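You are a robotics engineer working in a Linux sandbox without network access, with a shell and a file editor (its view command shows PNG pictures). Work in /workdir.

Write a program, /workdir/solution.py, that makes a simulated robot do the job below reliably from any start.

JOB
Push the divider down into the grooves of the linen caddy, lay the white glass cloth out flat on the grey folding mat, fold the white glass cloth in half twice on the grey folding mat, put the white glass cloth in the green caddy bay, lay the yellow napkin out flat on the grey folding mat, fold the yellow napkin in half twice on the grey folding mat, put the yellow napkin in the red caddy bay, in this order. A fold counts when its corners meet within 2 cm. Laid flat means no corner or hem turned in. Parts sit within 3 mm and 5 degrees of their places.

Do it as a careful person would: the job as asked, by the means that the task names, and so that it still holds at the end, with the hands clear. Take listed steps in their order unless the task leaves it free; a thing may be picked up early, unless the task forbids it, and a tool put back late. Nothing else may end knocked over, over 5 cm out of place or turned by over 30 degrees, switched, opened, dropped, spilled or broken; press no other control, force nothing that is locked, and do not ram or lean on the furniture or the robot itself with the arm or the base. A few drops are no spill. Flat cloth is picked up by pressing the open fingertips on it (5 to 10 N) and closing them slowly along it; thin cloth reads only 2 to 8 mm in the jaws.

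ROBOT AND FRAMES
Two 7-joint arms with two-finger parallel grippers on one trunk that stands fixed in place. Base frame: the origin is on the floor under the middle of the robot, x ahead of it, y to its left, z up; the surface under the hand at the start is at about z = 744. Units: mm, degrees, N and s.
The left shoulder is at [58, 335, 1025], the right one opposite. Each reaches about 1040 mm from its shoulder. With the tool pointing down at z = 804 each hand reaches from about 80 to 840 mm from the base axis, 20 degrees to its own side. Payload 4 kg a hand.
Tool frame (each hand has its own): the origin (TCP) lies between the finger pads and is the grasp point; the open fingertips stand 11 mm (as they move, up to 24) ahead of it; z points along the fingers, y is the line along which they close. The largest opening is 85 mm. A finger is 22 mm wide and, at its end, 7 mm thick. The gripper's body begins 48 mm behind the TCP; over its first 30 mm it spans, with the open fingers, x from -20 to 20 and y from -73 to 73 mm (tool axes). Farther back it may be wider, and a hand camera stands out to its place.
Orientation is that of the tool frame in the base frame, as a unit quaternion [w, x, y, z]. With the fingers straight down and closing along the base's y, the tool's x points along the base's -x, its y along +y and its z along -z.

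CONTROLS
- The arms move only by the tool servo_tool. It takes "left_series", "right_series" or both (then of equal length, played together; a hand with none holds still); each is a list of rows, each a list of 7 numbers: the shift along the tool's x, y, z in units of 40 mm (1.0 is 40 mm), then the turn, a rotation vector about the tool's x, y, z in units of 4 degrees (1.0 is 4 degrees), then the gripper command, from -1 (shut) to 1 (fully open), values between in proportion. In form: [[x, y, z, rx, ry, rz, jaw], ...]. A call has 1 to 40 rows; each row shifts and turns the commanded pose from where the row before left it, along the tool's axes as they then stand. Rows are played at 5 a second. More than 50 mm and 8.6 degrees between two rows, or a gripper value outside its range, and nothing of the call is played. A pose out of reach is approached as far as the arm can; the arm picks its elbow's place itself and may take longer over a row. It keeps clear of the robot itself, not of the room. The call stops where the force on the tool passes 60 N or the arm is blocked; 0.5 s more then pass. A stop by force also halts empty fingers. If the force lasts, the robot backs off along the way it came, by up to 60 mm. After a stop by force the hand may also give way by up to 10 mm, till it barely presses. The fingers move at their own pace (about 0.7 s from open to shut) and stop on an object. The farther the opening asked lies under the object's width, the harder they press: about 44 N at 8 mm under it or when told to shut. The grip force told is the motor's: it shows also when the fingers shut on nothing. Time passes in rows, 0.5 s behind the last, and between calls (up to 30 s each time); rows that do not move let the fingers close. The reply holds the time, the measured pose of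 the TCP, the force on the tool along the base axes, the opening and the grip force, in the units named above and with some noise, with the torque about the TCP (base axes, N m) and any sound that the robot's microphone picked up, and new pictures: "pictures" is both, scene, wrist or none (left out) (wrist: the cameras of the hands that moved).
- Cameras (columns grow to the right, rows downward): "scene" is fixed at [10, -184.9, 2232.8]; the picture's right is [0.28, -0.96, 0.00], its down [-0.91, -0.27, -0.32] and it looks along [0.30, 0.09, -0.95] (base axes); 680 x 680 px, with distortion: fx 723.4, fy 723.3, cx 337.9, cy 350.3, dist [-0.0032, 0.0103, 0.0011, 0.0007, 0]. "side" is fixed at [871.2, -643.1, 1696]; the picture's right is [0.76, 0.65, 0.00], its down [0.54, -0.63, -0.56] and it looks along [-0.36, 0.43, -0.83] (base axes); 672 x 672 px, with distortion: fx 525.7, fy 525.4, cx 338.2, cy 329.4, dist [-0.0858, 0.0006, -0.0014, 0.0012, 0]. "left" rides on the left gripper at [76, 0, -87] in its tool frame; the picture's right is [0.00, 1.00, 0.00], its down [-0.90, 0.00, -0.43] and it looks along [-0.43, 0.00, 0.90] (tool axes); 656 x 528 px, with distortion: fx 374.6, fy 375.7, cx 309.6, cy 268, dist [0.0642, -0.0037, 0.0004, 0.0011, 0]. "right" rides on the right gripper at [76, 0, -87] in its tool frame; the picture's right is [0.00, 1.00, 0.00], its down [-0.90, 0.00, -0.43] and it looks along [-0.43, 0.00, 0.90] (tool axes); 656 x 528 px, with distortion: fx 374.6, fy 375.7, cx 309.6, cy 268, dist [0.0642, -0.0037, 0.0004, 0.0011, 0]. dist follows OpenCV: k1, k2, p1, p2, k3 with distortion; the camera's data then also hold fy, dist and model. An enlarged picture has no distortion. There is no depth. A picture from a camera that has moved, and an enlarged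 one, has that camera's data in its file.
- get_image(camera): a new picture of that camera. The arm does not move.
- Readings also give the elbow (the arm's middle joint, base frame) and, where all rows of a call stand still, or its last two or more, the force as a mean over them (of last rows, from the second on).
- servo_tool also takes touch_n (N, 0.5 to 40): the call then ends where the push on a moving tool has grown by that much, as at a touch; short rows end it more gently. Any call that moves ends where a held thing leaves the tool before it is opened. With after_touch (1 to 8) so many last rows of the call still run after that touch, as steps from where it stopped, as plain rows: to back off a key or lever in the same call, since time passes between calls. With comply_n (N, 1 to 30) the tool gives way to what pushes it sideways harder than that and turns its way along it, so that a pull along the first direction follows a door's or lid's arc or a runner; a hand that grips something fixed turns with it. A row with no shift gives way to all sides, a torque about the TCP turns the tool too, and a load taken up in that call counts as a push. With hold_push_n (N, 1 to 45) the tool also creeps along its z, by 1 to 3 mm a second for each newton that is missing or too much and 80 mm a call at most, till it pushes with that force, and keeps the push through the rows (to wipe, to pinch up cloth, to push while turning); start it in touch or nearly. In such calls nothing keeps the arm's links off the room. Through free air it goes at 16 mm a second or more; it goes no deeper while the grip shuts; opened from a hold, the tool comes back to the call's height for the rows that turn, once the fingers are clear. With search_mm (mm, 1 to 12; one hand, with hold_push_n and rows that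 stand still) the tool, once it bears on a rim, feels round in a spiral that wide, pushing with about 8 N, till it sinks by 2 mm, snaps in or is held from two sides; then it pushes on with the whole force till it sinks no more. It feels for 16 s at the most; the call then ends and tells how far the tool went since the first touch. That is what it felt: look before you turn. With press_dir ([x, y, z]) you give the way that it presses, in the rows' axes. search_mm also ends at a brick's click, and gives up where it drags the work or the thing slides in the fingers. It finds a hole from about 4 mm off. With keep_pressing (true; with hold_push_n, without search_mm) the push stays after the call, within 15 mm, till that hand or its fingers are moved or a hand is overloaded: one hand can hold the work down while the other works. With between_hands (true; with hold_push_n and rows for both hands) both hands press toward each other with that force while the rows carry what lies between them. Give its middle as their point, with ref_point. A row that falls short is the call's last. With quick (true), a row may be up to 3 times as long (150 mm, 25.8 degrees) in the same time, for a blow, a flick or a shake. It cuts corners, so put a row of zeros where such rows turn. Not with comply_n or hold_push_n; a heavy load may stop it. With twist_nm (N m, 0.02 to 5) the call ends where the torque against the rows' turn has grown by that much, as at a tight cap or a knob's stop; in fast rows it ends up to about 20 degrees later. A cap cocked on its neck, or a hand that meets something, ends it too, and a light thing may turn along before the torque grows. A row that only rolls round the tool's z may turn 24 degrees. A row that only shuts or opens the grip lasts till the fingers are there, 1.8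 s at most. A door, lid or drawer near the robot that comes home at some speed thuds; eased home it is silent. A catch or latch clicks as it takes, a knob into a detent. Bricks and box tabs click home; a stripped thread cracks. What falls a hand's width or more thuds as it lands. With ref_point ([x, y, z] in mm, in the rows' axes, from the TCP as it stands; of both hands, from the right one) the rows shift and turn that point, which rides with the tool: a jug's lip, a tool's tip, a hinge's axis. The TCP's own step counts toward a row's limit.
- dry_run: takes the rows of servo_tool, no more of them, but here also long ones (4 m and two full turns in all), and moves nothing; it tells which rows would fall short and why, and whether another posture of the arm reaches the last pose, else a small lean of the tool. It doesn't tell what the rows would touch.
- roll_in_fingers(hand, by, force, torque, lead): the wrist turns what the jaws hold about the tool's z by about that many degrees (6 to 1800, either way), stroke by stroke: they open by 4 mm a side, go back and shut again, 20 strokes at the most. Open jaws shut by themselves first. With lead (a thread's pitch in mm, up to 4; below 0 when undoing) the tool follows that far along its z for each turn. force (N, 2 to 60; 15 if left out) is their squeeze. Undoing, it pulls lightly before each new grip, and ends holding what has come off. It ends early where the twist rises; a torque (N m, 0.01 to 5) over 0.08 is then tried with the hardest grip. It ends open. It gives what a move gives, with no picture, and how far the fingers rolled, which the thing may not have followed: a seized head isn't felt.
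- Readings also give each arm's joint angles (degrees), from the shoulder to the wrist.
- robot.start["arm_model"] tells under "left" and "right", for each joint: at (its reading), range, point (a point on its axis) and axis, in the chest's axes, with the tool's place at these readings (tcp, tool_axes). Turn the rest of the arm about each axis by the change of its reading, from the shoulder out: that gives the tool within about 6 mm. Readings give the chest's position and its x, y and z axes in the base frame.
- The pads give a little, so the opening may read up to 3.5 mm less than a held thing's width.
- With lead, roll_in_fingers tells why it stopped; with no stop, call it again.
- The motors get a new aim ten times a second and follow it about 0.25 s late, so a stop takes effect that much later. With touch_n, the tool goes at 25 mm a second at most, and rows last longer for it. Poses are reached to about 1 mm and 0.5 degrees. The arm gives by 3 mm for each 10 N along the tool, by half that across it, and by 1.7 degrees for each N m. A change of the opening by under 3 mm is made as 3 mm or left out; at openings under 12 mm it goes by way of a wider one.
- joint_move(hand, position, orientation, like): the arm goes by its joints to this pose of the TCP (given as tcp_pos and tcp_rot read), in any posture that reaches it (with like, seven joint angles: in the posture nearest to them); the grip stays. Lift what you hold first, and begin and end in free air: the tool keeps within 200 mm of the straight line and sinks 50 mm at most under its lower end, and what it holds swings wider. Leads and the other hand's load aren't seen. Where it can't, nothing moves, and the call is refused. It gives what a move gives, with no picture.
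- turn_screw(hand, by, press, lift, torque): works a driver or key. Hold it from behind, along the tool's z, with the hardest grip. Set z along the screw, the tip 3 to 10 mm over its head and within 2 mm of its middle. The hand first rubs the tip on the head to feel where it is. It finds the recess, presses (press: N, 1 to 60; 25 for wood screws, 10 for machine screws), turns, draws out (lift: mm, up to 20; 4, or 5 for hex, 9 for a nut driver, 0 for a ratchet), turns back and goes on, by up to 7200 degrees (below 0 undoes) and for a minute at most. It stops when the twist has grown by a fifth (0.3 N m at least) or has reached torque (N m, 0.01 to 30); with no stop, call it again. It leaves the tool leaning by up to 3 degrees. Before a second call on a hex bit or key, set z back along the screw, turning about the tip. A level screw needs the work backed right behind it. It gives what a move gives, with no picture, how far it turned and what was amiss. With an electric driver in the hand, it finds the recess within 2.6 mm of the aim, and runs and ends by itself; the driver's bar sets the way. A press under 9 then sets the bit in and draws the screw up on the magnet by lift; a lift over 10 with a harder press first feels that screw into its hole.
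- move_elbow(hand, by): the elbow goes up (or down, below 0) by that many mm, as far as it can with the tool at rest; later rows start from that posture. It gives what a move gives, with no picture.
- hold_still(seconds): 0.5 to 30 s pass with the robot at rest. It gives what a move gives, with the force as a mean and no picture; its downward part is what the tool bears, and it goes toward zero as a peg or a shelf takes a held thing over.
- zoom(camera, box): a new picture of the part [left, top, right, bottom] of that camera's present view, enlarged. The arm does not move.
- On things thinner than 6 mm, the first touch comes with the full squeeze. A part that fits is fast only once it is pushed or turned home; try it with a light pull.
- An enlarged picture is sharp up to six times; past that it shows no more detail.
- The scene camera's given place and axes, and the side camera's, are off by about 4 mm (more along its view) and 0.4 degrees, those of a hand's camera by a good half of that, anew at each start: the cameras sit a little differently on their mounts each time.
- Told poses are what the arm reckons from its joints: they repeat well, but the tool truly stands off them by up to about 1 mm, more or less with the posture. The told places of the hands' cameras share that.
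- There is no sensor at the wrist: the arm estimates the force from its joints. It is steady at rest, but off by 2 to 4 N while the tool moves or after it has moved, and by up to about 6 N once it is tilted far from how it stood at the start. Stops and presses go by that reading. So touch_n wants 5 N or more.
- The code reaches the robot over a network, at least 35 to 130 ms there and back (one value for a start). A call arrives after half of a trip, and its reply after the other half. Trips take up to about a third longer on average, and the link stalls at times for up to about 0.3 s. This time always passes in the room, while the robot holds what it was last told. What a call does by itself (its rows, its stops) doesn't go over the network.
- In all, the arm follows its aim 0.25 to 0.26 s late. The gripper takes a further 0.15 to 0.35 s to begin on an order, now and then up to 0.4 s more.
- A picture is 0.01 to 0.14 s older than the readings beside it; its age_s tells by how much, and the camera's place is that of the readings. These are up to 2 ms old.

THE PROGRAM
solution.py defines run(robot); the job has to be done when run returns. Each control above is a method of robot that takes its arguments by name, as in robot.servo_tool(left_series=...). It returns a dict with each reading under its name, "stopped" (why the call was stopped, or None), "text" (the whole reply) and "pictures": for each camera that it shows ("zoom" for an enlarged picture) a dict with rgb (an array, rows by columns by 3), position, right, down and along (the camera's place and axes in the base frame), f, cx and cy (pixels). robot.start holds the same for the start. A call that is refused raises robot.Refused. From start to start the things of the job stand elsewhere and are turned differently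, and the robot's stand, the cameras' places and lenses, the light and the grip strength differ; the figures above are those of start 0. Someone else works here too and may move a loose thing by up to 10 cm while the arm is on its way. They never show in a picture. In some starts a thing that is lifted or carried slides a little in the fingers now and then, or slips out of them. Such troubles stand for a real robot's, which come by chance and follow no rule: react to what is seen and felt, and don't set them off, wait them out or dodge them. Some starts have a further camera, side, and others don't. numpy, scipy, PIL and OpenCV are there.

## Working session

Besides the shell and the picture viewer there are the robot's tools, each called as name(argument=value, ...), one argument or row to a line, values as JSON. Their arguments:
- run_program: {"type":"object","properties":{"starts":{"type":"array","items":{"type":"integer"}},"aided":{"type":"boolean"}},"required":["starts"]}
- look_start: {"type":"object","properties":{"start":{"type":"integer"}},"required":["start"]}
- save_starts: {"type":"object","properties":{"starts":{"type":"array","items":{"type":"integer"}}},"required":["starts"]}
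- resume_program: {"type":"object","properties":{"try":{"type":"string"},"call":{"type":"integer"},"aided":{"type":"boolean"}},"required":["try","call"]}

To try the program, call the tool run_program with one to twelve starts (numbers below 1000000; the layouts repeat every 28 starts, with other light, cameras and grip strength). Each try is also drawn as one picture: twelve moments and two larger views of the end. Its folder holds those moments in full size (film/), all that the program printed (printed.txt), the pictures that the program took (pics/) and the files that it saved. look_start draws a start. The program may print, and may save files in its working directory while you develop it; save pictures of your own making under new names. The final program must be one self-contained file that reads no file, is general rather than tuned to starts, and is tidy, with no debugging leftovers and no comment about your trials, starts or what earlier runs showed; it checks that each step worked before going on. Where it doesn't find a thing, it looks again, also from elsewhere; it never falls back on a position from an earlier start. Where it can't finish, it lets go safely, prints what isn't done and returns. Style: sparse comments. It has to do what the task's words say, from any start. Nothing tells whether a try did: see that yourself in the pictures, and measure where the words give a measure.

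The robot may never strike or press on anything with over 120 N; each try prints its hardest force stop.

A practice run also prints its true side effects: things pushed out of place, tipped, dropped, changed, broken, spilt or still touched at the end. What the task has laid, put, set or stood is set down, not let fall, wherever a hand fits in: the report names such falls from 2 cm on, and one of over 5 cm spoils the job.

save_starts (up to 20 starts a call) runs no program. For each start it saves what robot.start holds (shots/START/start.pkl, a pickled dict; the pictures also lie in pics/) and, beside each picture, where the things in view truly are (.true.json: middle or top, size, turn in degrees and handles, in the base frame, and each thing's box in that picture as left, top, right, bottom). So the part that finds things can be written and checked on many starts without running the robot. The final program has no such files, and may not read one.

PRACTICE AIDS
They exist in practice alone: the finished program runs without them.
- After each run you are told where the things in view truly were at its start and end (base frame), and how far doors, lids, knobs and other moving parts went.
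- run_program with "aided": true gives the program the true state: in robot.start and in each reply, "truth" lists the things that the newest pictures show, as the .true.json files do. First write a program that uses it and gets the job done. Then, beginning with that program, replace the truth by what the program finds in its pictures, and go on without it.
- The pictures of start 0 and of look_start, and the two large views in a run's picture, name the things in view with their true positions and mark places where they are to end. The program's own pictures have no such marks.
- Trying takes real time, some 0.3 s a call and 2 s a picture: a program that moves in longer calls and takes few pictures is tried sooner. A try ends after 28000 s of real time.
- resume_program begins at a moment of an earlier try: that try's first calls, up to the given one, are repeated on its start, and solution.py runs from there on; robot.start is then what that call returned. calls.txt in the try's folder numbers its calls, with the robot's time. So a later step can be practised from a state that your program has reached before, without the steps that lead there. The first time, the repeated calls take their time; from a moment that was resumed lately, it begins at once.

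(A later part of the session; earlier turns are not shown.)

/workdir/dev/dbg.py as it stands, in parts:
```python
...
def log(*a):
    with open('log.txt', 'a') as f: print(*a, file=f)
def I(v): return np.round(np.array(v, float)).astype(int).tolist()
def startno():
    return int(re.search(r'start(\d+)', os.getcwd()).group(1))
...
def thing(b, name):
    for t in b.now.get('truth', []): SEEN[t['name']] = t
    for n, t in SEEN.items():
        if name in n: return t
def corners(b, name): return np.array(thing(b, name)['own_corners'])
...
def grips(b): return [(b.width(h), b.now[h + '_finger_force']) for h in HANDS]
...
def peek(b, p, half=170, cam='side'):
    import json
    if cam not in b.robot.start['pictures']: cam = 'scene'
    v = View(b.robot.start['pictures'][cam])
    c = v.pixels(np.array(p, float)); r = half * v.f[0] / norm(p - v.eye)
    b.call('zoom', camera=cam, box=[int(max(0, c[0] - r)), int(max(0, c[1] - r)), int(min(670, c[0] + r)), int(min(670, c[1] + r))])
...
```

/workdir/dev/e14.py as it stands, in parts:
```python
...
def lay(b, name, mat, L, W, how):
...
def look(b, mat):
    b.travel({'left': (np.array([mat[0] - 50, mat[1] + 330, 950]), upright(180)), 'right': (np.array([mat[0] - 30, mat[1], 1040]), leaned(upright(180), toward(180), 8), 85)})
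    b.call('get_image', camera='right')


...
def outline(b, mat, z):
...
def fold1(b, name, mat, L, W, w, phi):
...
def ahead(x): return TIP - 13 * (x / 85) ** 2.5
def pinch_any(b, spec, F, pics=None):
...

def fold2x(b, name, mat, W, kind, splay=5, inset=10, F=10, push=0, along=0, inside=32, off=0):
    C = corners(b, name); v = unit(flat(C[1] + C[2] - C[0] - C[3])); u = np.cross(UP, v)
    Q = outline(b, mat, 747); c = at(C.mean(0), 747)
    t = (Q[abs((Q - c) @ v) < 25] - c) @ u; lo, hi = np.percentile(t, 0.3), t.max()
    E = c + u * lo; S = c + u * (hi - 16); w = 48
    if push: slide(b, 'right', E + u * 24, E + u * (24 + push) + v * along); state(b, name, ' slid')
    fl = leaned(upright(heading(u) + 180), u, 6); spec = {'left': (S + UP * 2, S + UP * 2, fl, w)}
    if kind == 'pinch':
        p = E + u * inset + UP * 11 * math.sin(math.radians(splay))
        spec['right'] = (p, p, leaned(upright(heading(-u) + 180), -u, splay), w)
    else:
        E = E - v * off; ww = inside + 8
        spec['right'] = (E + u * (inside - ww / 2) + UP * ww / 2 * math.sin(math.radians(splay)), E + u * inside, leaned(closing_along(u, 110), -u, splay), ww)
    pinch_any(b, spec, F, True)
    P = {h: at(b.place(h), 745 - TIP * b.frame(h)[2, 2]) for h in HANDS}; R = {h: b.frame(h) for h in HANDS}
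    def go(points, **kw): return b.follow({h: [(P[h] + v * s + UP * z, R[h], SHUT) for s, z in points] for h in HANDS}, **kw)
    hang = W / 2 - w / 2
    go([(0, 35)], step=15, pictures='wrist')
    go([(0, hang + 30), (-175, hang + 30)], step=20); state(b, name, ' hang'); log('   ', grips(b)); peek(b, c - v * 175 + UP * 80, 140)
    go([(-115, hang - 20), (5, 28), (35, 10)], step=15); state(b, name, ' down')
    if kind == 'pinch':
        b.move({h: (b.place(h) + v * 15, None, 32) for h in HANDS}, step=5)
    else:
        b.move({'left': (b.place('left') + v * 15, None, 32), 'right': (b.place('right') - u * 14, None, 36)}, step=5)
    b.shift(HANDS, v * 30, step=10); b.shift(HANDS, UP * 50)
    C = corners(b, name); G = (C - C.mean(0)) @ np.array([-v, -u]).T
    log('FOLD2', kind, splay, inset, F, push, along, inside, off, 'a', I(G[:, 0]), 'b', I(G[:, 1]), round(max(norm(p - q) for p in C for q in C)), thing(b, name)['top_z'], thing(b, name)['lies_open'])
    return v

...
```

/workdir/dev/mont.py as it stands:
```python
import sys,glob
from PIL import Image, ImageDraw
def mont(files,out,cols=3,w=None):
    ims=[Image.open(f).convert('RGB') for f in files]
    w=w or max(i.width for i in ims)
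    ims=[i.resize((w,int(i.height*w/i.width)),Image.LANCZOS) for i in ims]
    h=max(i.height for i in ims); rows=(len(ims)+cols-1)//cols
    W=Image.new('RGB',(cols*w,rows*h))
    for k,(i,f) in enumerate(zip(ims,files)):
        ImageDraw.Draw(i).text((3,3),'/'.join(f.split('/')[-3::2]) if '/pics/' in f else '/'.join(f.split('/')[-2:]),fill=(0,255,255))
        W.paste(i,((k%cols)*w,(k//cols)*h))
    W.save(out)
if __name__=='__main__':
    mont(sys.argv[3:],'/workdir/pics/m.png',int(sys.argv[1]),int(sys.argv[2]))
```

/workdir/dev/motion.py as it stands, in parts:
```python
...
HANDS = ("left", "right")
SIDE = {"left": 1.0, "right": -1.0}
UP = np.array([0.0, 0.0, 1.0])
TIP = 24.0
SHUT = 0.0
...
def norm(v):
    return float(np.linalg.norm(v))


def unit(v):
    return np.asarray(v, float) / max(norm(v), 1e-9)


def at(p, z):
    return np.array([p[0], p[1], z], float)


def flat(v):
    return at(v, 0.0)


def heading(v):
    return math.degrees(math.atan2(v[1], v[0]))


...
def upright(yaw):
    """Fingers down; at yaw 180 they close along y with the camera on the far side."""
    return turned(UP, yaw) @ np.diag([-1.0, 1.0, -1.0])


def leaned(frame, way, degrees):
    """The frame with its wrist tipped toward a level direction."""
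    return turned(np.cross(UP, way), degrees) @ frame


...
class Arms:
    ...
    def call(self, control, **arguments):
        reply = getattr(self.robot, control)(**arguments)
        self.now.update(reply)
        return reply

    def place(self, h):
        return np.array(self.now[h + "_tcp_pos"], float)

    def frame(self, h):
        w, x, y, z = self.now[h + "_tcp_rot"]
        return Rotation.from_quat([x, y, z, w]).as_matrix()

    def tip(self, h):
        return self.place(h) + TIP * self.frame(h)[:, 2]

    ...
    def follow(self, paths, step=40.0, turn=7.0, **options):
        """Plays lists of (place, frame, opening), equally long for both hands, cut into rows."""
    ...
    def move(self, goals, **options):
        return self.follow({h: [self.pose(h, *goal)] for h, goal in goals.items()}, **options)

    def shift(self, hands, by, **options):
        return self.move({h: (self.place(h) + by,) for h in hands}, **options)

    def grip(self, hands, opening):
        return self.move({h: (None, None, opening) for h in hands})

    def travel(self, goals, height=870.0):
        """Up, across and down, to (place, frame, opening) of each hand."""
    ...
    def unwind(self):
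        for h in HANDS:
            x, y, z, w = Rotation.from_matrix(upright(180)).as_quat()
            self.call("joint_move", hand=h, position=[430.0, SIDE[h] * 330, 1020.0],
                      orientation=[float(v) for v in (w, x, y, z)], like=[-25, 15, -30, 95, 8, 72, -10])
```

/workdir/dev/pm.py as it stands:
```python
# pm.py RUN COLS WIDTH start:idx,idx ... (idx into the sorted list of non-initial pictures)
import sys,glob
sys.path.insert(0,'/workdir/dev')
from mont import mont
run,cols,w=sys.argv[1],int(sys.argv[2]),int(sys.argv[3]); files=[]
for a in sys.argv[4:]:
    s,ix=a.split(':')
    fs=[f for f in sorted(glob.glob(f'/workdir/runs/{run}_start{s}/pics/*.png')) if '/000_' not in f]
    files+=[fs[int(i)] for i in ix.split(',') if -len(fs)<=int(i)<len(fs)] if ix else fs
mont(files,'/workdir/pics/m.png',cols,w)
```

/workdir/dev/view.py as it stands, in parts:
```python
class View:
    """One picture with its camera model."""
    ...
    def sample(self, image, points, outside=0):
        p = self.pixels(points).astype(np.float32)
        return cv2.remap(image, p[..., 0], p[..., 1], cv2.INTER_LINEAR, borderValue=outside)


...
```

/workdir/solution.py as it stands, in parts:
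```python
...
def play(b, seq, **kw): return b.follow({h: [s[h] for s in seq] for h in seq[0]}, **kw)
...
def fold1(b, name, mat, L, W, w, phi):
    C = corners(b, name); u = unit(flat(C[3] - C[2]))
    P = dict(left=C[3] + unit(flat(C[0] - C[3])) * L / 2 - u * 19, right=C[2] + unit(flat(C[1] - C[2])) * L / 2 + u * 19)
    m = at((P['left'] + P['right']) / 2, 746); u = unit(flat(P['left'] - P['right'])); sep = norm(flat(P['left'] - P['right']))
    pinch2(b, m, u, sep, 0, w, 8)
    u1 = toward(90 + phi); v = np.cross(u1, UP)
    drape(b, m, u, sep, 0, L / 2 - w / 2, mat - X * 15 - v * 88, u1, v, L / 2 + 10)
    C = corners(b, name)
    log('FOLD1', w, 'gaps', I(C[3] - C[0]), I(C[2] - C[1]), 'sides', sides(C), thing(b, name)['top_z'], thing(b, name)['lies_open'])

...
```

View /workdir/pics/m.png

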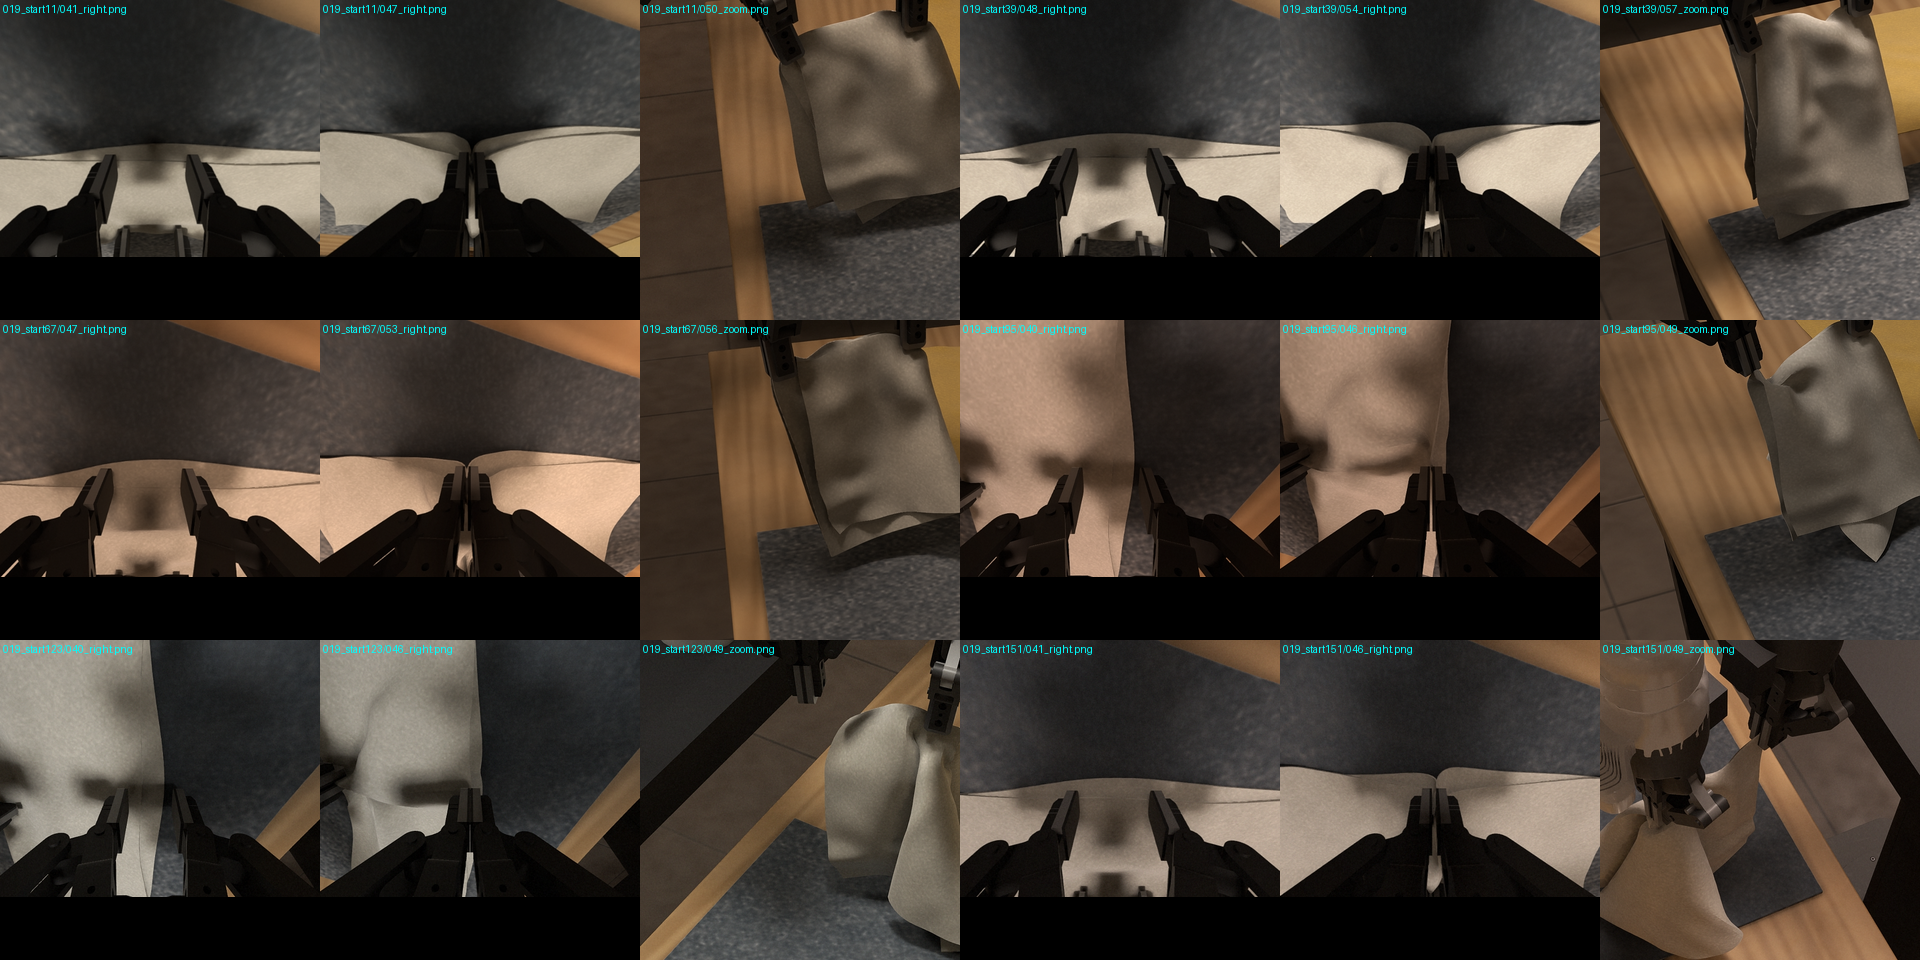

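```bash
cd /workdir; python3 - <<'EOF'
from PIL import Image
import numpy as np, cv2
fs=['019_start11/pics/041_right.png','019_start11/pics/047_right.png','019_start67/pics/056_zoom.png','019_start39/pics/057_zoom.png']
out=[]
for f in fs:
    im=np.array(Image.open('/workdir/runs/'+f).convert('RGB')).astype(float)
    im=np.clip((im/np.percentile(im,99))**.75*255,0,255).astype(np.uint8)
    if 'right' in f: im=cv2.resize(im[240:460],None,fx=1.45,fy=1.45,interpolation=cv2.INTER_CUBIC)
    else: im=cv2.resize(im[:560,230:680],(475,591))
    out.append(im)
L=np.vstack(out[:2]); R=np.hstack(out[2:]); R=np.pad(R,((0,L.shape[0]-R.shape[0]),(0,0),(0,0)))
Image.fromarray(np.hstack([L,R])).save('/workdir/pics/m.png')
EOF
```

```text
(no output)
```

View /workdir/pics/m.png

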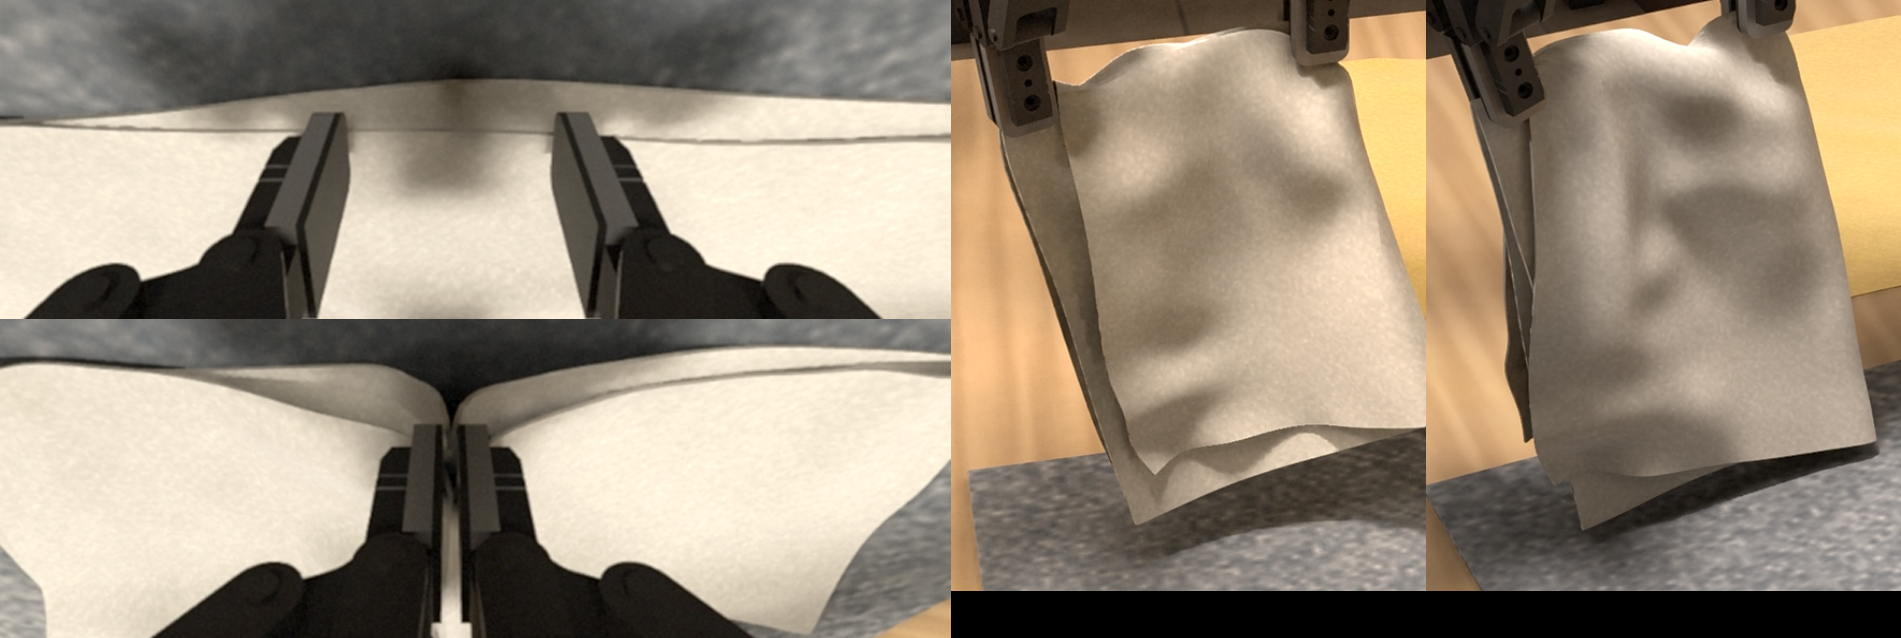

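```bash
cd /workdir
python3 - <<'EOF'
s=open('/workdir/dev/e14.py').read()
s=s[:s.index('def fold2x')]+'''
def mask_points(view, G):
    im = view.sample(view.rgb, G).astype(np.float32)
    L = np.log(cv2.GaussianBlur(im, (0, 0), 1.0) + 4); return L[..., 0] - L[..., 2] + 0.12 * L[..., 1], L[..., 1]

def report(b, name, tag, v):
    C = corners(b, name); u = np.cross(UP, v); G = (C - C.mean(0)) @ np.array([-v, -u]).T
    log(tag, 'a', I(G[:, 0]), 'b', I(G[:, 1]), 'spread', round(max(norm(p - q) for p in C for q in C)), thing(b, name)['top_z'], thing(b, name)['lies_open'])

def fold2y(b, name, mat, W, w=48, splay=4, inset=8, F=10, taut=6, sinset=14):
    C = corners(b, name); v = unit(flat(C[1] + C[2] - C[0] - C[3])); u = np.cross(UP, v)
    Q = outline(b, mat, 746); c = at(C.mean(0), 746)
    t = (Q[abs((Q - c) @ v) < 25] - c) @ u; lo, hi = np.percentile(t, 0.3), t.max()
    near_spine = Q[(Q - c) @ u > hi - 35]; s = (near_spine - c) @ v; so = (s.min() + s.max()) / 2
    E = c + u * lo; S = c + u * (hi - sinset) + v * so
    fr = leaned(upright(heading(-u) + 180), -u, splay); fl = leaned(upright(heading(u) + 180), u, 6)
    b.travel({'right': (E + u * inset + UP * 18 - ahead(w) * fr[:, 2], fr, w)}, 830); b.call('get_image', camera='right')
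    ts = np.arange(-14, 14, .5); G = E + u * ts[:, None, None] + v * np.arange(-12, 12, .5)[None, :, None]
    g = mask_points(View(b.now['pictures']['right']), G)[1].mean(1); e = ts[np.argmax(np.diff(g))]
    log('  spine offset', round(so, 1), 'edge corr', e, 'width', round(hi - lo)); E = E + u * e
    p = E + u * inset + UP * 11 * math.sin(math.radians(splay))
    pinch_any(b, {'left': (S + UP * 2, S + UP * 2, fl, w), 'right': (p, p, fr, w)}, F)
    P = {h: at(b.place(h), 745 - TIP * b.frame(h)[2, 2]) + u * SIDE[h] * taut / 2 for h in HANDS}; R = {h: b.frame(h) for h in HANDS}
    def go(points, **kw): return b.follow({h: [(P[h] + v * s + UP * z, R[h], SHUT) for s, z in points] for h in HANDS}, **kw)
    hang = W / 2 - w / 2
    go([(0, 25), (0, hang + 30), (-175, hang + 30)], step=20); log('  hang', I(corners(b, name)[:, 2]), grips(b)); peek(b, c - v * 175 + UP * 80, 140)
    e = 35 - (w - 48) / 2
    go([(-115, hang - 20), (e - 30, 28), (e, 10)], step=15); report(b, name, '  down', v)
    b.move({h: (b.place(h) + v * 15, None, 32) for h in HANDS}, step=5)
    b.shift(HANDS, v * (30 + (w - 48) / 2), step=10); b.shift(HANDS, UP * 50)
    report(b, name, 'FOLD2 w%d' % w, v)
    return v

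def neaten(b, name, mat, v, places, inside=30, roll=6, hang=140):
    u = np.cross(UP, v); Q = outline(b, mat, 750); c = at(Q.mean(0), 747)
    band = Q[(Q - c) @ u > 35]; s = (band - c) @ v; s0, s1 = s.min(), s.max(); spec = {}
    for h, t in places.items():
        m = c + v * (s0 + (s1 - s0) * t); edge = m + u * ((Q[abs((Q - m) @ v) < 11] - m) @ u).max(); w = inside + 8
        o = -SIDE[h] * v; f = leaned(upright(heading(o) + 180), u, roll)
        if len(places) == 2: f = leaned(f, o, 3)
        spec[h] = (edge - u * (inside - w / 2) + UP * w / 2 * math.sin(math.radians(roll)), edge - u * inside, f, w)
    pinch_any(b, spec, 8); report(b, name, '  gripped', v)
    P = {h: at(b.place(h), 745 - TIP * b.frame(h)[2, 2]) for h in spec}; R = {h: b.frame(h) for h in spec}
    def go(points, **kw): return b.follow({h: [(P[h] + u * s + UP * z, R[h], SHUT) for s, z in points] for h in spec}, **kw)
    go([(-5, 60), (-50, hang), (-110, hang + 20)], step=20); log('  hang', I(corners(b, name)[:, 2]), grips(b)); peek(b, c - u * 50 + UP * 80, 140)
    go([(-60, hang - 45), (5, 28), (28, 12)], step=15)
    b.move({h: (b.place(h) + u * 8, None, 28) for h in spec}, step=4); b.shift(spec, u * 15, step=8); b.shift(spec, UP * 50)
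    report(b, name, 'NEAT %s' % list(places.values()), v)

def run(robot):
    b = Arms(robot); k = startno() // 28 % 6
    mat = np.array(thing(b, 'mat')['top'])
    b.unwind()
    if not lay(b, 'white', mat, 280, 360, 1): return
    fold1(b, 'white', mat, 280, 360, 46, 18)
    look(b, mat)
    v = fold2y(b, 'white', mat, 360, w=[48, 84][k % 2])
    look(b, mat)
    neaten(b, 'white', mat, v, [dict(right=.5), dict(right=.3), dict(left=.14, right=.82)][k // 2])
    look(b, mat)
'''
open('/workdir/dev/e15.py','w').write(s)
EOF
cat dev/motion.py dev/view.py dev/dbg.py dev/e15.py > solution.py; python3 -m py_compile solution.py
```

```text
(no output)
```

run_program(
  starts=[11,39,67,95,123,151],
  aided=true,
)

```text
start 11: the program ran to its end; ended at 152 s after 55 calls; force stops 0; side effects: none; picture: runs/020_start11/film.png
truly, at the start (base frame, mm): linen caddy middle [528.0, -486.0, 761.0], turned -80.0 degrees; divider middle [715.0, -19.0, 781.0], turned -75.0 degrees; white glass cloth middle [453.0, 321.0, 741.0], its own corners [[297.0, 499.0, 741.0], [320.0, 139.0, 741.0], [600.0, 148.0, 741.0], [576.0, 509.0, 741.0]], 100% lying open; grey folding mat top [485.0, -95.0, 744.0], turned -90.0 degrees; green caddy bay top [429.0, -503.0, 747.0], turned -80.0 degrees; yellow napkin middle [661.0, 326.0, 740.0], its own corners [[515.0, 493.0, 741.0], [495.0, 192.0, 741.0], [798.0, 166.0, 741.0], [817.0, 468.0, 742.0]], 100% lying open; red caddy bay top [626.0, -469.0, 747.0], turned -80.0 degrees; slotted rest middle [715.0, -19.0, 752.0], turned -75.0 degrees
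truly, at the end (base frame, mm): linen caddy middle [528.0, -486.0, 761.0], turned -80.0 degrees; divider middle [715.0, -19.0, 781.0], turned -75.0 degrees; white glass cloth middle [458.0, -78.0, 749.0], its own corners [[368.0, -13.0, 749.0], [376.0, -18.0, 745.0], [372.0, -15.0, 747.0], [370.0, -18.0, 748.0]], 27% lying open; grey folding mat top [485.0, -95.0, 744.0], turned -90.0 degrees; green caddy bay top [429.0, -503.0, 747.0], turned -80.0 degrees; yellow napkin middle [661.0, 326.0, 740.0], its own corners [[515.0, 493.0, 741.0], [495.0, 191.0, 741.0], [798.0, 166.0, 741.0], [817.0, 468.0, 742.0]], 100% lying open; red caddy bay top [626.0, -469.0, 747.0], turned -80.0 degrees; slotted rest middle [715.0, -19.0, 752.0], turned -75.0 degrees

start 39: the program ran to its end; ended at 151 s after 55 calls; force stops 0; side effects: none; picture: runs/020_start39/film.png
truly, at the start (base frame, mm): linen caddy middle [528.0, -486.0, 761.0], turned -80.0 degrees; divider middle [715.0, -19.0, 781.0], turned -75.0 degrees; white glass cloth middle [453.0, 321.0, 741.0], its own corners [[297.0, 499.0, 741.0], [320.0, 139.0, 741.0], [600.0, 148.0, 741.0], [576.0, 509.0, 741.0]], 100% lying open; grey folding mat top [485.0, -95.0, 744.0], turned -90.0 degrees; green caddy bay top [429.0, -503.0, 747.0], turned -80.0 degrees; yellow napkin middle [661.0, 326.0, 740.0], its own corners [[515.0, 493.0, 741.0], [495.0, 192.0, 741.0], [798.0, 166.0, 741.0], [817.0, 468.0, 742.0]], 100% lying open; red caddy bay top [626.0, -469.0, 747.0], turned -80.0 degrees; slotted rest middle [715.0, -19.0, 752.0], turned -75.0 degrees
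truly, at the end (base frame, mm): linen caddy middle [528.0, -486.0, 761.0], turned -80.0 degrees; divider middle [715.0, -19.0, 781.0], turned -75.0 degrees; white glass cloth middle [485.0, -74.0, 756.0], its own corners [[385.0, -19.0, 745.0], [427.0, -57.0, 745.0], [462.0, -9.0, 745.0], [401.0, -41.0, 745.0]], 23% lying open; grey folding mat top [485.0, -95.0, 744.0], turned -90.0 degrees; green caddy bay top [429.0, -503.0, 747.0], turned -80.0 degrees; yellow napkin middle [660.0, 326.0, 740.0], its own corners [[515.0, 493.0, 741.0], [495.0, 191.0, 741.0], [798.0, 166.0, 741.0], [817.0, 468.0, 742.0]], 100% lying open; red caddy bay top [626.0, -469.0, 747.0], turned -80.0 degrees; slotted rest middle [715.0, -19.0, 752.0], turned -75.0 degrees

start 67: the program ran to its end; ended at 146 s after 55 calls; force stops 0; side effects: none; picture: runs/020_start67/film.png
truly, at the start (base frame, mm): linen caddy middle [528.0, -486.0, 761.0], turned -80.0 degrees; divider middle [715.0, -19.0, 781.0], turned -75.0 degrees; white glass cloth middle [453.0, 321.0, 741.0], its own corners [[297.0, 499.0, 741.0], [320.0, 139.0, 741.0], [600.0, 148.0, 741.0], [576.0, 509.0, 741.0]], 100% lying open; grey folding mat top [485.0, -95.0, 744.0], turned -90.0 degrees; green caddy bay top [429.0, -503.0, 747.0], turned -80.0 degrees; yellow napkin middle [661.0, 326.0, 740.0], its own corners [[515.0, 493.0, 741.0], [495.0, 192.0, 741.0], [798.0, 166.0, 741.0], [817.0, 468.0, 742.0]], 100% lying open; red caddy bay top [626.0, -469.0, 747.0], turned -80.0 degrees; slotted rest middle [715.0, -19.0, 752.0], turned -75.0 degrees
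truly, at the end (base frame, mm): linen caddy middle [528.0, -486.0, 761.0], turned -80.0 degrees; divider middle [715.0, -19.0, 781.0], turned -75.0 degrees; white glass cloth middle [484.0, -60.0, 756.0], its own corners [[397.0, 32.0, 745.0], [402.0, -30.0, 745.0], [425.0, 17.0, 745.0], [411.0, -15.0, 746.0]], 26% lying open; grey folding mat top [485.0, -95.0, 744.0], turned -90.0 degrees; green caddy bay top [429.0, -503.0, 747.0], turned -80.0 degrees; yellow napkin middle [661.0, 326.0, 740.0], its own corners [[515.0, 493.0, 741.0], [495.0, 191.0, 741.0], [798.0, 166.0, 741.0], [817.0, 468.0, 742.0]], 100% lying open; red caddy bay top [626.0, -469.0, 747.0], turned -80.0 degrees; slotted rest middle [715.0, -19.0, 752.0], turned -75.0 degrees

start 95: the program ran to its end; ended at 156 s after 55 calls; force stops 0; side effects: none; picture: runs/020_start95/film.png
truly, at the start (base frame, mm): linen caddy middle [528.0, -486.0, 761.0], turned -80.0 degrees; divider middle [715.0, -19.0, 781.0], turned -75.0 degrees; white glass cloth middle [453.0, 321.0, 741.0], its own corners [[297.0, 499.0, 741.0], [320.0, 139.0, 741.0], [600.0, 148.0, 741.0], [576.0, 509.0, 741.0]], 100% lying open; grey folding mat top [485.0, -95.0, 744.0], turned -90.0 degrees; green caddy bay top [429.0, -503.0, 747.0], turned -80.0 degrees; yellow napkin middle [661.0, 326.0, 740.0], its own corners [[515.0, 493.0, 741.0], [495.0, 192.0, 741.0], [798.0, 166.0, 741.0], [817.0, 468.0, 742.0]], 100% lying open; red caddy bay top [626.0, -469.0, 747.0], turned -80.0 degrees; slotted rest middle [715.0, -19.0, 752.0], turned -75.0 degrees
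truly, at the end (base frame, mm): linen caddy middle [528.0, -486.0, 761.0], turned -80.0 degrees; divider middle [715.0, -19.0, 781.0], turned -75.0 degrees; white glass cloth middle [471.0, -78.0, 751.0], its own corners [[432.0, 23.0, 745.0], [374.0, -24.0, 745.0], [369.0, -16.0, 748.0], [423.0, -9.0, 749.0]], 29% lying open; grey folding mat top [485.0, -95.0, 744.0], turned -90.0 degrees; green caddy bay top [429.0, -503.0, 747.0], turned -80.0 degrees; yellow napkin middle [661.0, 326.0, 740.0], its own corners [[515.0, 493.0, 741.0], [495.0, 191.0, 741.0], [798.0, 166.0, 741.0], [817.0, 468.0, 742.0]], 100% lying open; red caddy bay top [626.0, -469.0, 747.0], turned -80.0 degrees; slotted rest middle [715.0, -19.0, 752.0], turned -75.0 degrees

start 123: the program ran to its end; ended at 148 s after 55 calls; force stops 0; side effects: none; picture: runs/020_start123/film.png
truly, at the start (base frame, mm): linen caddy middle [528.0, -486.0, 761.0], turned -80.0 degrees; divider middle [715.0, -19.0, 781.0], turned -75.0 degrees; white glass cloth middle [453.0, 321.0, 741.0], its own corners [[297.0, 499.0, 741.0], [320.0, 139.0, 741.0], [600.0, 148.0, 741.0], [576.0, 509.0, 741.0]], 100% lying open; grey folding mat top [485.0, -95.0, 744.0], turned -90.0 degrees; green caddy bay top [429.0, -503.0, 747.0], turned -80.0 degrees; yellow napkin middle [661.0, 326.0, 740.0], its own corners [[515.0, 493.0, 741.0], [495.0, 192.0, 741.0], [798.0, 166.0, 741.0], [817.0, 468.0, 742.0]], 100% lying open; red caddy bay top [626.0, -469.0, 747.0], turned -80.0 degrees; leaflet middle [864.0, -378.0, 873.0], turned -91.0 degrees; slotted rest middle [715.0, -19.0, 752.0], turned -75.0 degrees
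truly, at the end (base frame, mm): linen caddy middle [528.0, -486.0, 761.0], turned -80.0 degrees; divider middle [715.0, -19.0, 781.0], turned -75.0 degrees; white glass cloth middle [500.0, -98.0, 758.0], its own corners [[457.0, 29.0, 745.0], [427.0, -118.0, 750.0], [417.0, -92.0, 746.0], [425.0, -3.0, 745.0]], 32% lying open; grey folding mat top [485.0, -95.0, 744.0], turned -90.0 degrees; green caddy bay top [429.0, -503.0, 747.0], turned -80.0 degrees; yellow napkin middle [661.0, 326.0, 740.0], its own corners [[515.0, 493.0, 741.0], [495.0, 191.0, 741.0], [798.0, 166.0, 741.0], [817.0, 468.0, 742.0]], 100% lying open; red caddy bay top [626.0, -469.0, 747.0], turned -80.0 degrees; slotted rest middle [715.0, -19.0, 752.0], turned -75.0 degrees

start 151: the program ran to its end; ended at 146 s after 55 calls; force stops 0; side effects: none; picture: runs/020_start151/film.png
truly, at the start (base frame, mm): linen caddy middle [528.0, -486.0, 761.0], turned -80.0 degrees; divider middle [715.0, -19.0, 781.0], turned -75.0 degrees; white glass cloth middle [453.0, 321.0, 741.0], its own corners [[297.0, 499.0, 741.0], [320.0, 139.0, 741.0], [600.0, 148.0, 741.0], [576.0, 509.0, 741.0]], 100% lying open; grey folding mat top [485.0, -95.0, 744.0], turned -90.0 degrees; green caddy bay top [429.0, -503.0, 747.0], turned -80.0 degrees; yellow napkin middle [661.0, 326.0, 740.0], its own corners [[515.0, 493.0, 741.0], [495.0, 192.0, 741.0], [798.0, 166.0, 741.0], [817.0, 468.0, 742.0]], 100% lying open; red caddy bay top [626.0, -469.0, 747.0], turned -80.0 degrees; slotted rest middle [715.0, -19.0, 752.0], turned -75.0 degrees; leaflet middle [864.0, -378.0, 873.0], turned -91.0 degrees
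truly, at the end (base frame, mm): linen caddy middle [528.0, -486.0, 761.0], turned -80.0 degrees; divider middle [715.0, -19.0, 781.0], turned -75.0 degrees; white glass cloth middle [478.0, -81.0, 753.0], its own corners [[416.0, 24.0, 745.0], [405.0, -50.0, 745.0], [441.0, -26.0, 745.0], [445.0, 20.0, 745.0]], 30% lying open; grey folding mat top [485.0, -95.0, 744.0], turned -90.0 degrees; green caddy bay top [429.0, -503.0, 747.0], turned -80.0 degrees; yellow napkin middle [661.0, 326.0, 740.0], its own corners [[515.0, 493.0, 741.0], [495.0, 191.0, 741.0], [798.0, 166.0, 741.0], [817.0, 468.0, 742.0]], 100% lying open; red caddy bay top [626.0, -469.0, 747.0], turned -80.0 degrees; slotted rest middle [715.0, -19.0, 752.0], turned -75.0 degrees
```

```bash
cd /workdir; for s in 11 39 67 95 123 151; do echo == $s; grep LAY runs/020_start$s/log.txt | cut -c1-40; sed -n '/^FOLD1/,$p' runs/020_start$s/log.txt | grep -v err | cut -c1-140; done; python3 dev/pm.py 020 8 240 11:2,3,4,5 39:2,3,4,5 67:2,3,4,5 95:2,3,4,5 123:2,3,4,5 151:2,3,4,5
```

```text
== 11
LAY 1 sides [357, 266, 361, 276] [-143, 
FOLD1 46 gaps [7, -7, -2] [7, -11, -3] sides [357, 13, 361, 10] 761.0 0.54
  spine offset 1.6 edge corr 4.5 width 144
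  pinch [(8.1, 26.0, 747), (4.1, 6.5, 746)] 767.0
  hang [762, 777, 768, 761] [(1.9, 10.4), (3.2, 5.5)]
  down a [14, -14, -9, 9] b [6, -5, -2, 1] spread 30 773.0 0.27
FOLD2 w48 a [-3, -1, 3, 0] b [11, -8, -5, 2] spread 20 773.0 0.28
  pinch [(1.6, 0.4, 747)] 774.0
  gripped a [6, -4, 0, -2] b [2, -4, -1, 3] spread 11 774.0 0.26
  hang [749, 745, 747, 748] [(32.4, 0.0), (0.0, 19.0)]
NEAT [0.5] a [4, -3, 1, -1] b [2, -4, -1, 2] spread 10 769.0 0.27
== 39
LAY 1 sides [356, 271, 361, 278] [-145, 
FOLD1 46 gaps [8, -8, -2] [7, -12, -2] sides [356, 14, 360, 11] 760.0 0.54
  spine offset 6.2 edge corr -4.0 width 144
  pinch [(6.1, 5.9, 746), (3.4, 22.9, 746)] 782.0
  hang [752, 788, 756, 779] [(5.7, 4.1), (3.4, 23.1)]
  down a [17, -32, 12, 3] b [-2, 16, -16, 2] spread 55 789.0 0.24
FOLD2 w84 a [-3, -6, 32, -23] b [12, 0, -26, 14] spread 68 766.0 0.3
  pinch [(7.6, 8.7, 747)] 766.0
  gripped a [-2, -7, 31, -23] b [12, 6, -30, 12] spread 68 766.0 0.28
  hang [766, 758, 787, 772] [(31.9, 0.1), (3.0, 22.7)]
NEAT [0.5] a [22, -27, 8, -4] b [28, 0, -48, 20] spread 78 778.0 0.23
== 67
LAY 1 sides [357, 270, 362, 277] [-143, 
FOLD1 46 gaps [7, -7, -2] [7, -11, -3] sides [356, 13, 360, 10] 761.0 0.53
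  spine offset 0.9 edge corr -5.5 width 144
  pinch [(4.7, 9.1, 747), (4.0, 6.8, 746)] 767.0
  hang [766, 766, 750, 775] [(1.9, 31.6), (3.7, 5.5)]
  down a [8, -8, 11, -10] b [9, 2, -21, 9] spread 37 773.0 0.26
FOLD2 w48 a [-17, 4, 20, -8] b [26, -2, -25, 1] spread 64 771.0 0.3
  pinch [(3.1, 32.0, 747)] 772.0
  gripped a [-7, -2, 18, -9] b [15, 9, -25, 1] spread 48 772.0 0.27
  hang [836, 765, 808, 791] [(31.9, 0.0), (2.5, 31.7)]
NEAT [0.3] a [33, -27, 10, -16] b [2, 16, -20, 3] spread 62 792.0 0.26
== 95
LAY 1 sides [356, 270, 361, 279] [-145, 
FOLD1 46 gaps [11, -6, -2] [8, -11, -2] sides [356, 14, 360, 13] 760.0 0.53
  spine offset 4.1 edge corr -5.0 width 143
  pinch [(3.1, 36.2, 746), (4.1, 6.7, 746)] 781.0
  hang [745, 777, 770, 774] [(3.1, 35.6), (3.6, 5.9)]
  down a [21, -18, -6, 3] b [-28, 8, 8, 12] spread 52 782.0 0.24
FOLD2 w84 a [-4, 3, 12, -11] b [-26, 8, 10, 8] spread 43 780.0 0.27
  pinch [(6.5, 12.6, 747)] 773.0
  gripped a [9, -1, 8, -15] b [-27, 9, 11, 7] spread 42 773.0 0.26
  hang [812, 745, 747, 765] [(32.4, 0.1), (2.4, 35.8)]
NEAT [0.3] a [18, -8, 1, -10] b [-40, 30, 32, -21] spread 75 775.0 0.29
== 123
LAY 1 sides [356, 271, 361, 273] [-143, 
FOLD1 46 gaps [-19, -27, 0] [12, -22, -4] sides [358, 25, 361, 33] 761.0 0.56
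  spine offset 0.1 edge corr -2.5 width 153
  pinch [(2.4, 7.9, 747), (6.0, 9.6, 746)] 775.0
  hang [749, 773, 755, 760] [(2.0, 6.6), (2.0, 27.2)]
  down a [21, -25, 1, 2] b [-29, 3, 14, 13] spread 57 783.0 0.27
FOLD2 w48 a [9, -16, 6, 1] b [-35, 10, 20, 5] spread 55 787.0 0.28
  pinch [(3.2, 8.4, 747), (8.0, 11.9, 748)] 777.0
  gripped a [10, -16, 7, -1] b [-36, 11, 20, 5] spread 56 777.0 0.27
  hang [821, 745, 746, 777] [(2.8, 6.7), (3.2, 27.1)]
NEAT [0.14, 0.82] a [66, -69, -41, 43] b [-43, 22, 26, -4] spread 150 788.0 0.32
== 151
LAY 1 sides [356, 272, 361, 275] [-141, 
FOLD1 46 gaps [6, -8, -1] [7, -12, -2] sides [355, 14, 360, 10] 761.0 0.53
  spine offset 3.8 edge corr 0.0 width 145
  pinch [(4.1, 21.8, 747), (8.3, 22.1, 746)] 782.0
  hang [763, 779, 759, 761] [(3.6, 22.0), (4.1, 12.8)]
  down a [11, -24, 5, 8] b [5, 10, -15, 1] spread 38 789.0 0.24
FOLD2 w84 a [9, -21, 6, 6] b [4, 10, -14, 0] spread 36 779.0 0.27
  pinch [(2.7, 22.0, 749), (6.5, 7.4, 747)] 765.0
  gripped a [13, -23, 4, 5] b [-1, 13, -12, 0] spread 39 765.0 0.26
  hang [787, 745, 745, 784] [(2.4, 21.8), (2.0, 21.9)]
NEAT [0.14, 0.82] a [34, -34, -21, 21] b [1, 33, -8, -26] spread 81 791.0 0.3
```

View /workdir/pics/m.png

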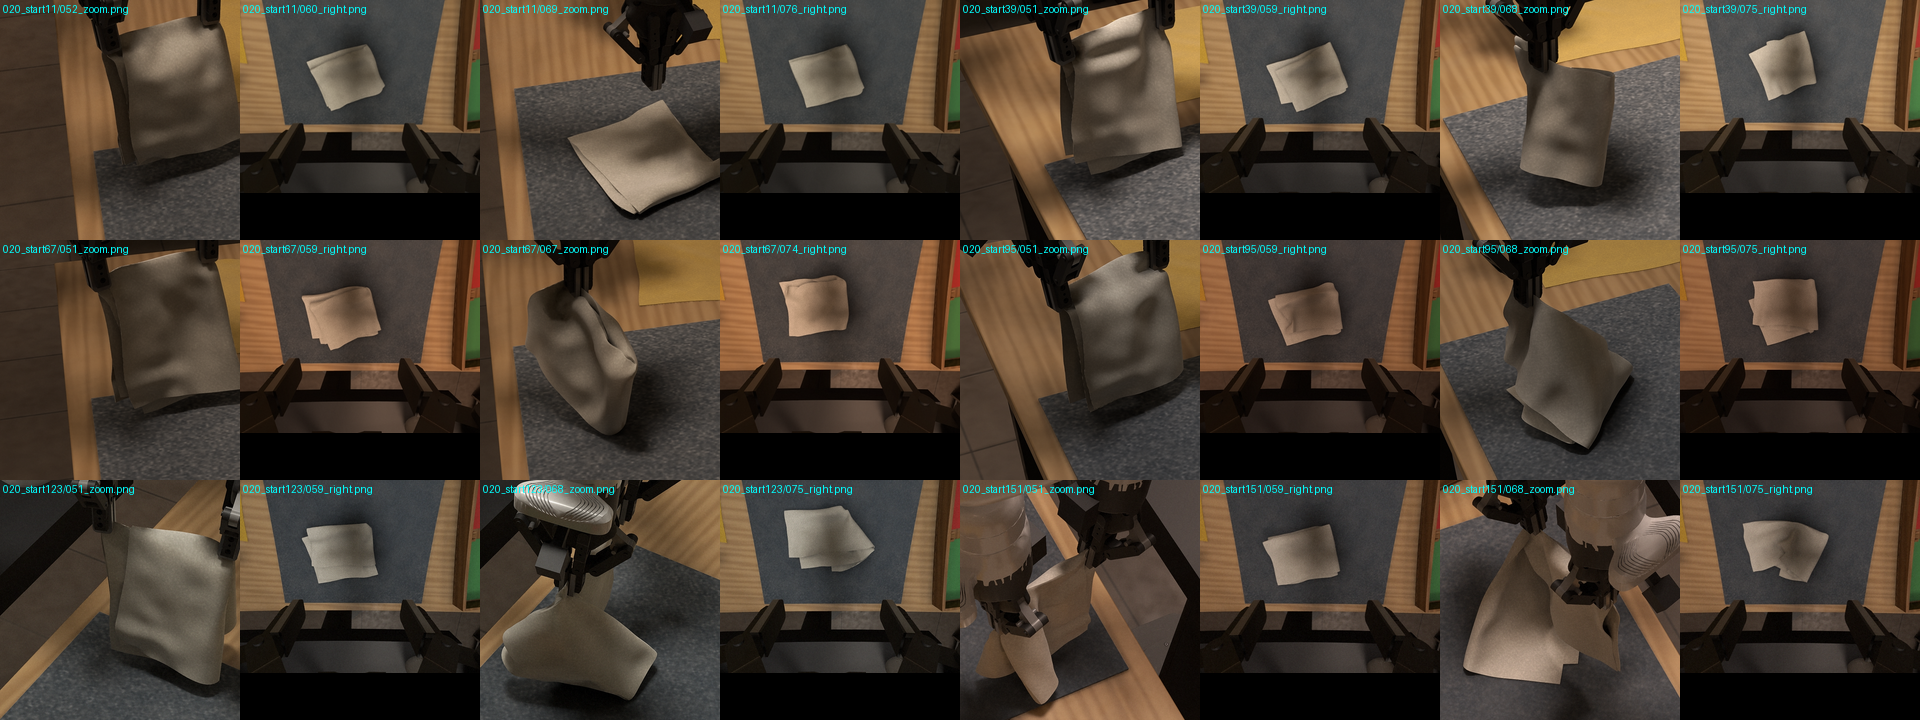

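```bash
cd /workdir
python3 - <<'EOF'
s=open('/workdir/dev/e15.py').read()
s=s.replace("P = dict(left=C[3] + unit(flat(C[0] - C[3])) * L / 2 - u * 19,","P = dict(left=C[3] + unit(flat(C[0] - C[3])) * (L / 2 - 3) - u * 19,")
s=s[:s.index('def fold2y')]+'''
def fold2z(b, name, mat, W, mode, w=48, splay=8, inset=11, F=8, sinset=12):
    C = corners(b, name); v = unit(flat(C[1] + C[2] - C[0] - C[3])); u = np.cross(UP, v)
    Q = outline(b, mat, 746); c = at(C.mean(0), 746)
    t = (Q[abs((Q - c) @ v) < 25] - c) @ u; lo, hi = np.percentile(t, 0.3), t.max()
    near_spine = Q[(Q - c) @ u > hi - 35]; s = (near_spine - c) @ v; so = (s.min() + s.max()) / 2
    eo = ((C[2] + C[3]) / 2 - c) @ v
    E = c + u * lo + v * eo; S = c + u * (hi - sinset) + v * so
    fr = leaned(upright(heading(-u) + 180), -u, splay); fl = leaned(upright(heading(u) + 180), u, 8)
    p = E + u * inset + UP * 11 * math.sin(math.radians(splay))
    pinch_any(b, {'left': (S + UP * 2, S + UP * 2, fl, w), 'right': (p, p, fr, w)}, F, True)
    P = {h: at(b.place(h), 745 - TIP * b.frame(h)[2, 2]) for h in HANDS}; R = {h: b.frame(h) for h in HANDS}
    def go(points, **kw): return b.follow({h: [(P[h] + v * s + UP * z, R[h], SHUT) for s, z in points] for h in HANDS}, **kw)
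    def O(tip, lean, way=u):
        f = leaned(upright(heading(u) + 180), way, lean); return {'left': (tip - TIP * f[:, 2], f, SHUT)}
    hang = W / 2 - w / 2; dg = unit(v * 180 + u * 140)
    if mode == 'hang':
        go([(0, 25), (0, 270), (-130, 270)], step=20); log('  hang', I(corners(b, name)[:, 2]), grips(b))
        b.grip(['right'], 40); b.shift(['right'], -u * 40 + UP * 40); b.shift(['right'], -Y * 230 + X * 40)
        t0 = b.tip('left') - u * 110
        play(b, [O(t0, 35)], step=15); b.call('hold_still', seconds=1.0); report(b, name, '  Ohang', v); log('   ', I(corners(b, name) - b.tip('left'))); peek(b, t0 - UP * 100, 170)
        play(b, [O(at(t0, 745 + 215), 35), O(at(t0 + dg * 45, 745 + 170), 30), O(at(t0 + dg * 185, 745 + 35), 15), O(at(t0 + dg * 220, 745 + 10), 10)], step=15)
    else:
        go([(0, 25), (0, hang + 30), (-200, hang + 30)], step=20); log('  hang', I(corners(b, name)[:, 2]), grips(b))
        go([(-140, hang - 20), (-20, 28), (10, 10)], step=15); report(b, name, '  down', v)
        b.grip(['right'], 26); b.shift(['right'], -u * 25 + UP * 10, step=10); b.shift(['right'], UP * 80 - Y * 200); report(b, name, '  E free', v)
        t0 = b.tip('left')
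        play(b, [O(at(t0 + dg * 15, 745 + 75), 25), O(at(t0 + dg * 110, 745 + 75), 25)], step=15); report(b, name, '  drag', v); peek(b, t0, 170)
        play(b, [O(at(t0 + dg * 135, 745 + 30), 15), O(at(t0 + dg * 145, 745 + 10), 10)], step=15)
    report(b, name, '  laid', v)
    b.grip(['left'], 26); b.shift(['left'], u * 20 + UP * 15, step=10); b.shift(['left'], UP * 50)
    report(b, name, 'FOLD2 ' + mode, v)
    return v

def run(robot):
    b = Arms(robot); k = startno() // 28 % 6
    mat = np.array(thing(b, 'mat')['top'])
    b.unwind()
    if not lay(b, 'white', mat, 280, 360, 1): return
    fold1(b, 'white', mat, 280, 360, 46, 18)
    look(b, mat)
    v = fold2z(b, 'white', mat, 360, ['hang', 'drag'][k % 2])
    look(b, mat)
'''
open('/workdir/dev/e16.py','w').write(s)
EOF
cat dev/motion.py dev/view.py dev/dbg.py dev/e16.py > solution.py; python3 -m py_compile solution.py
```

```text
(no output)
```

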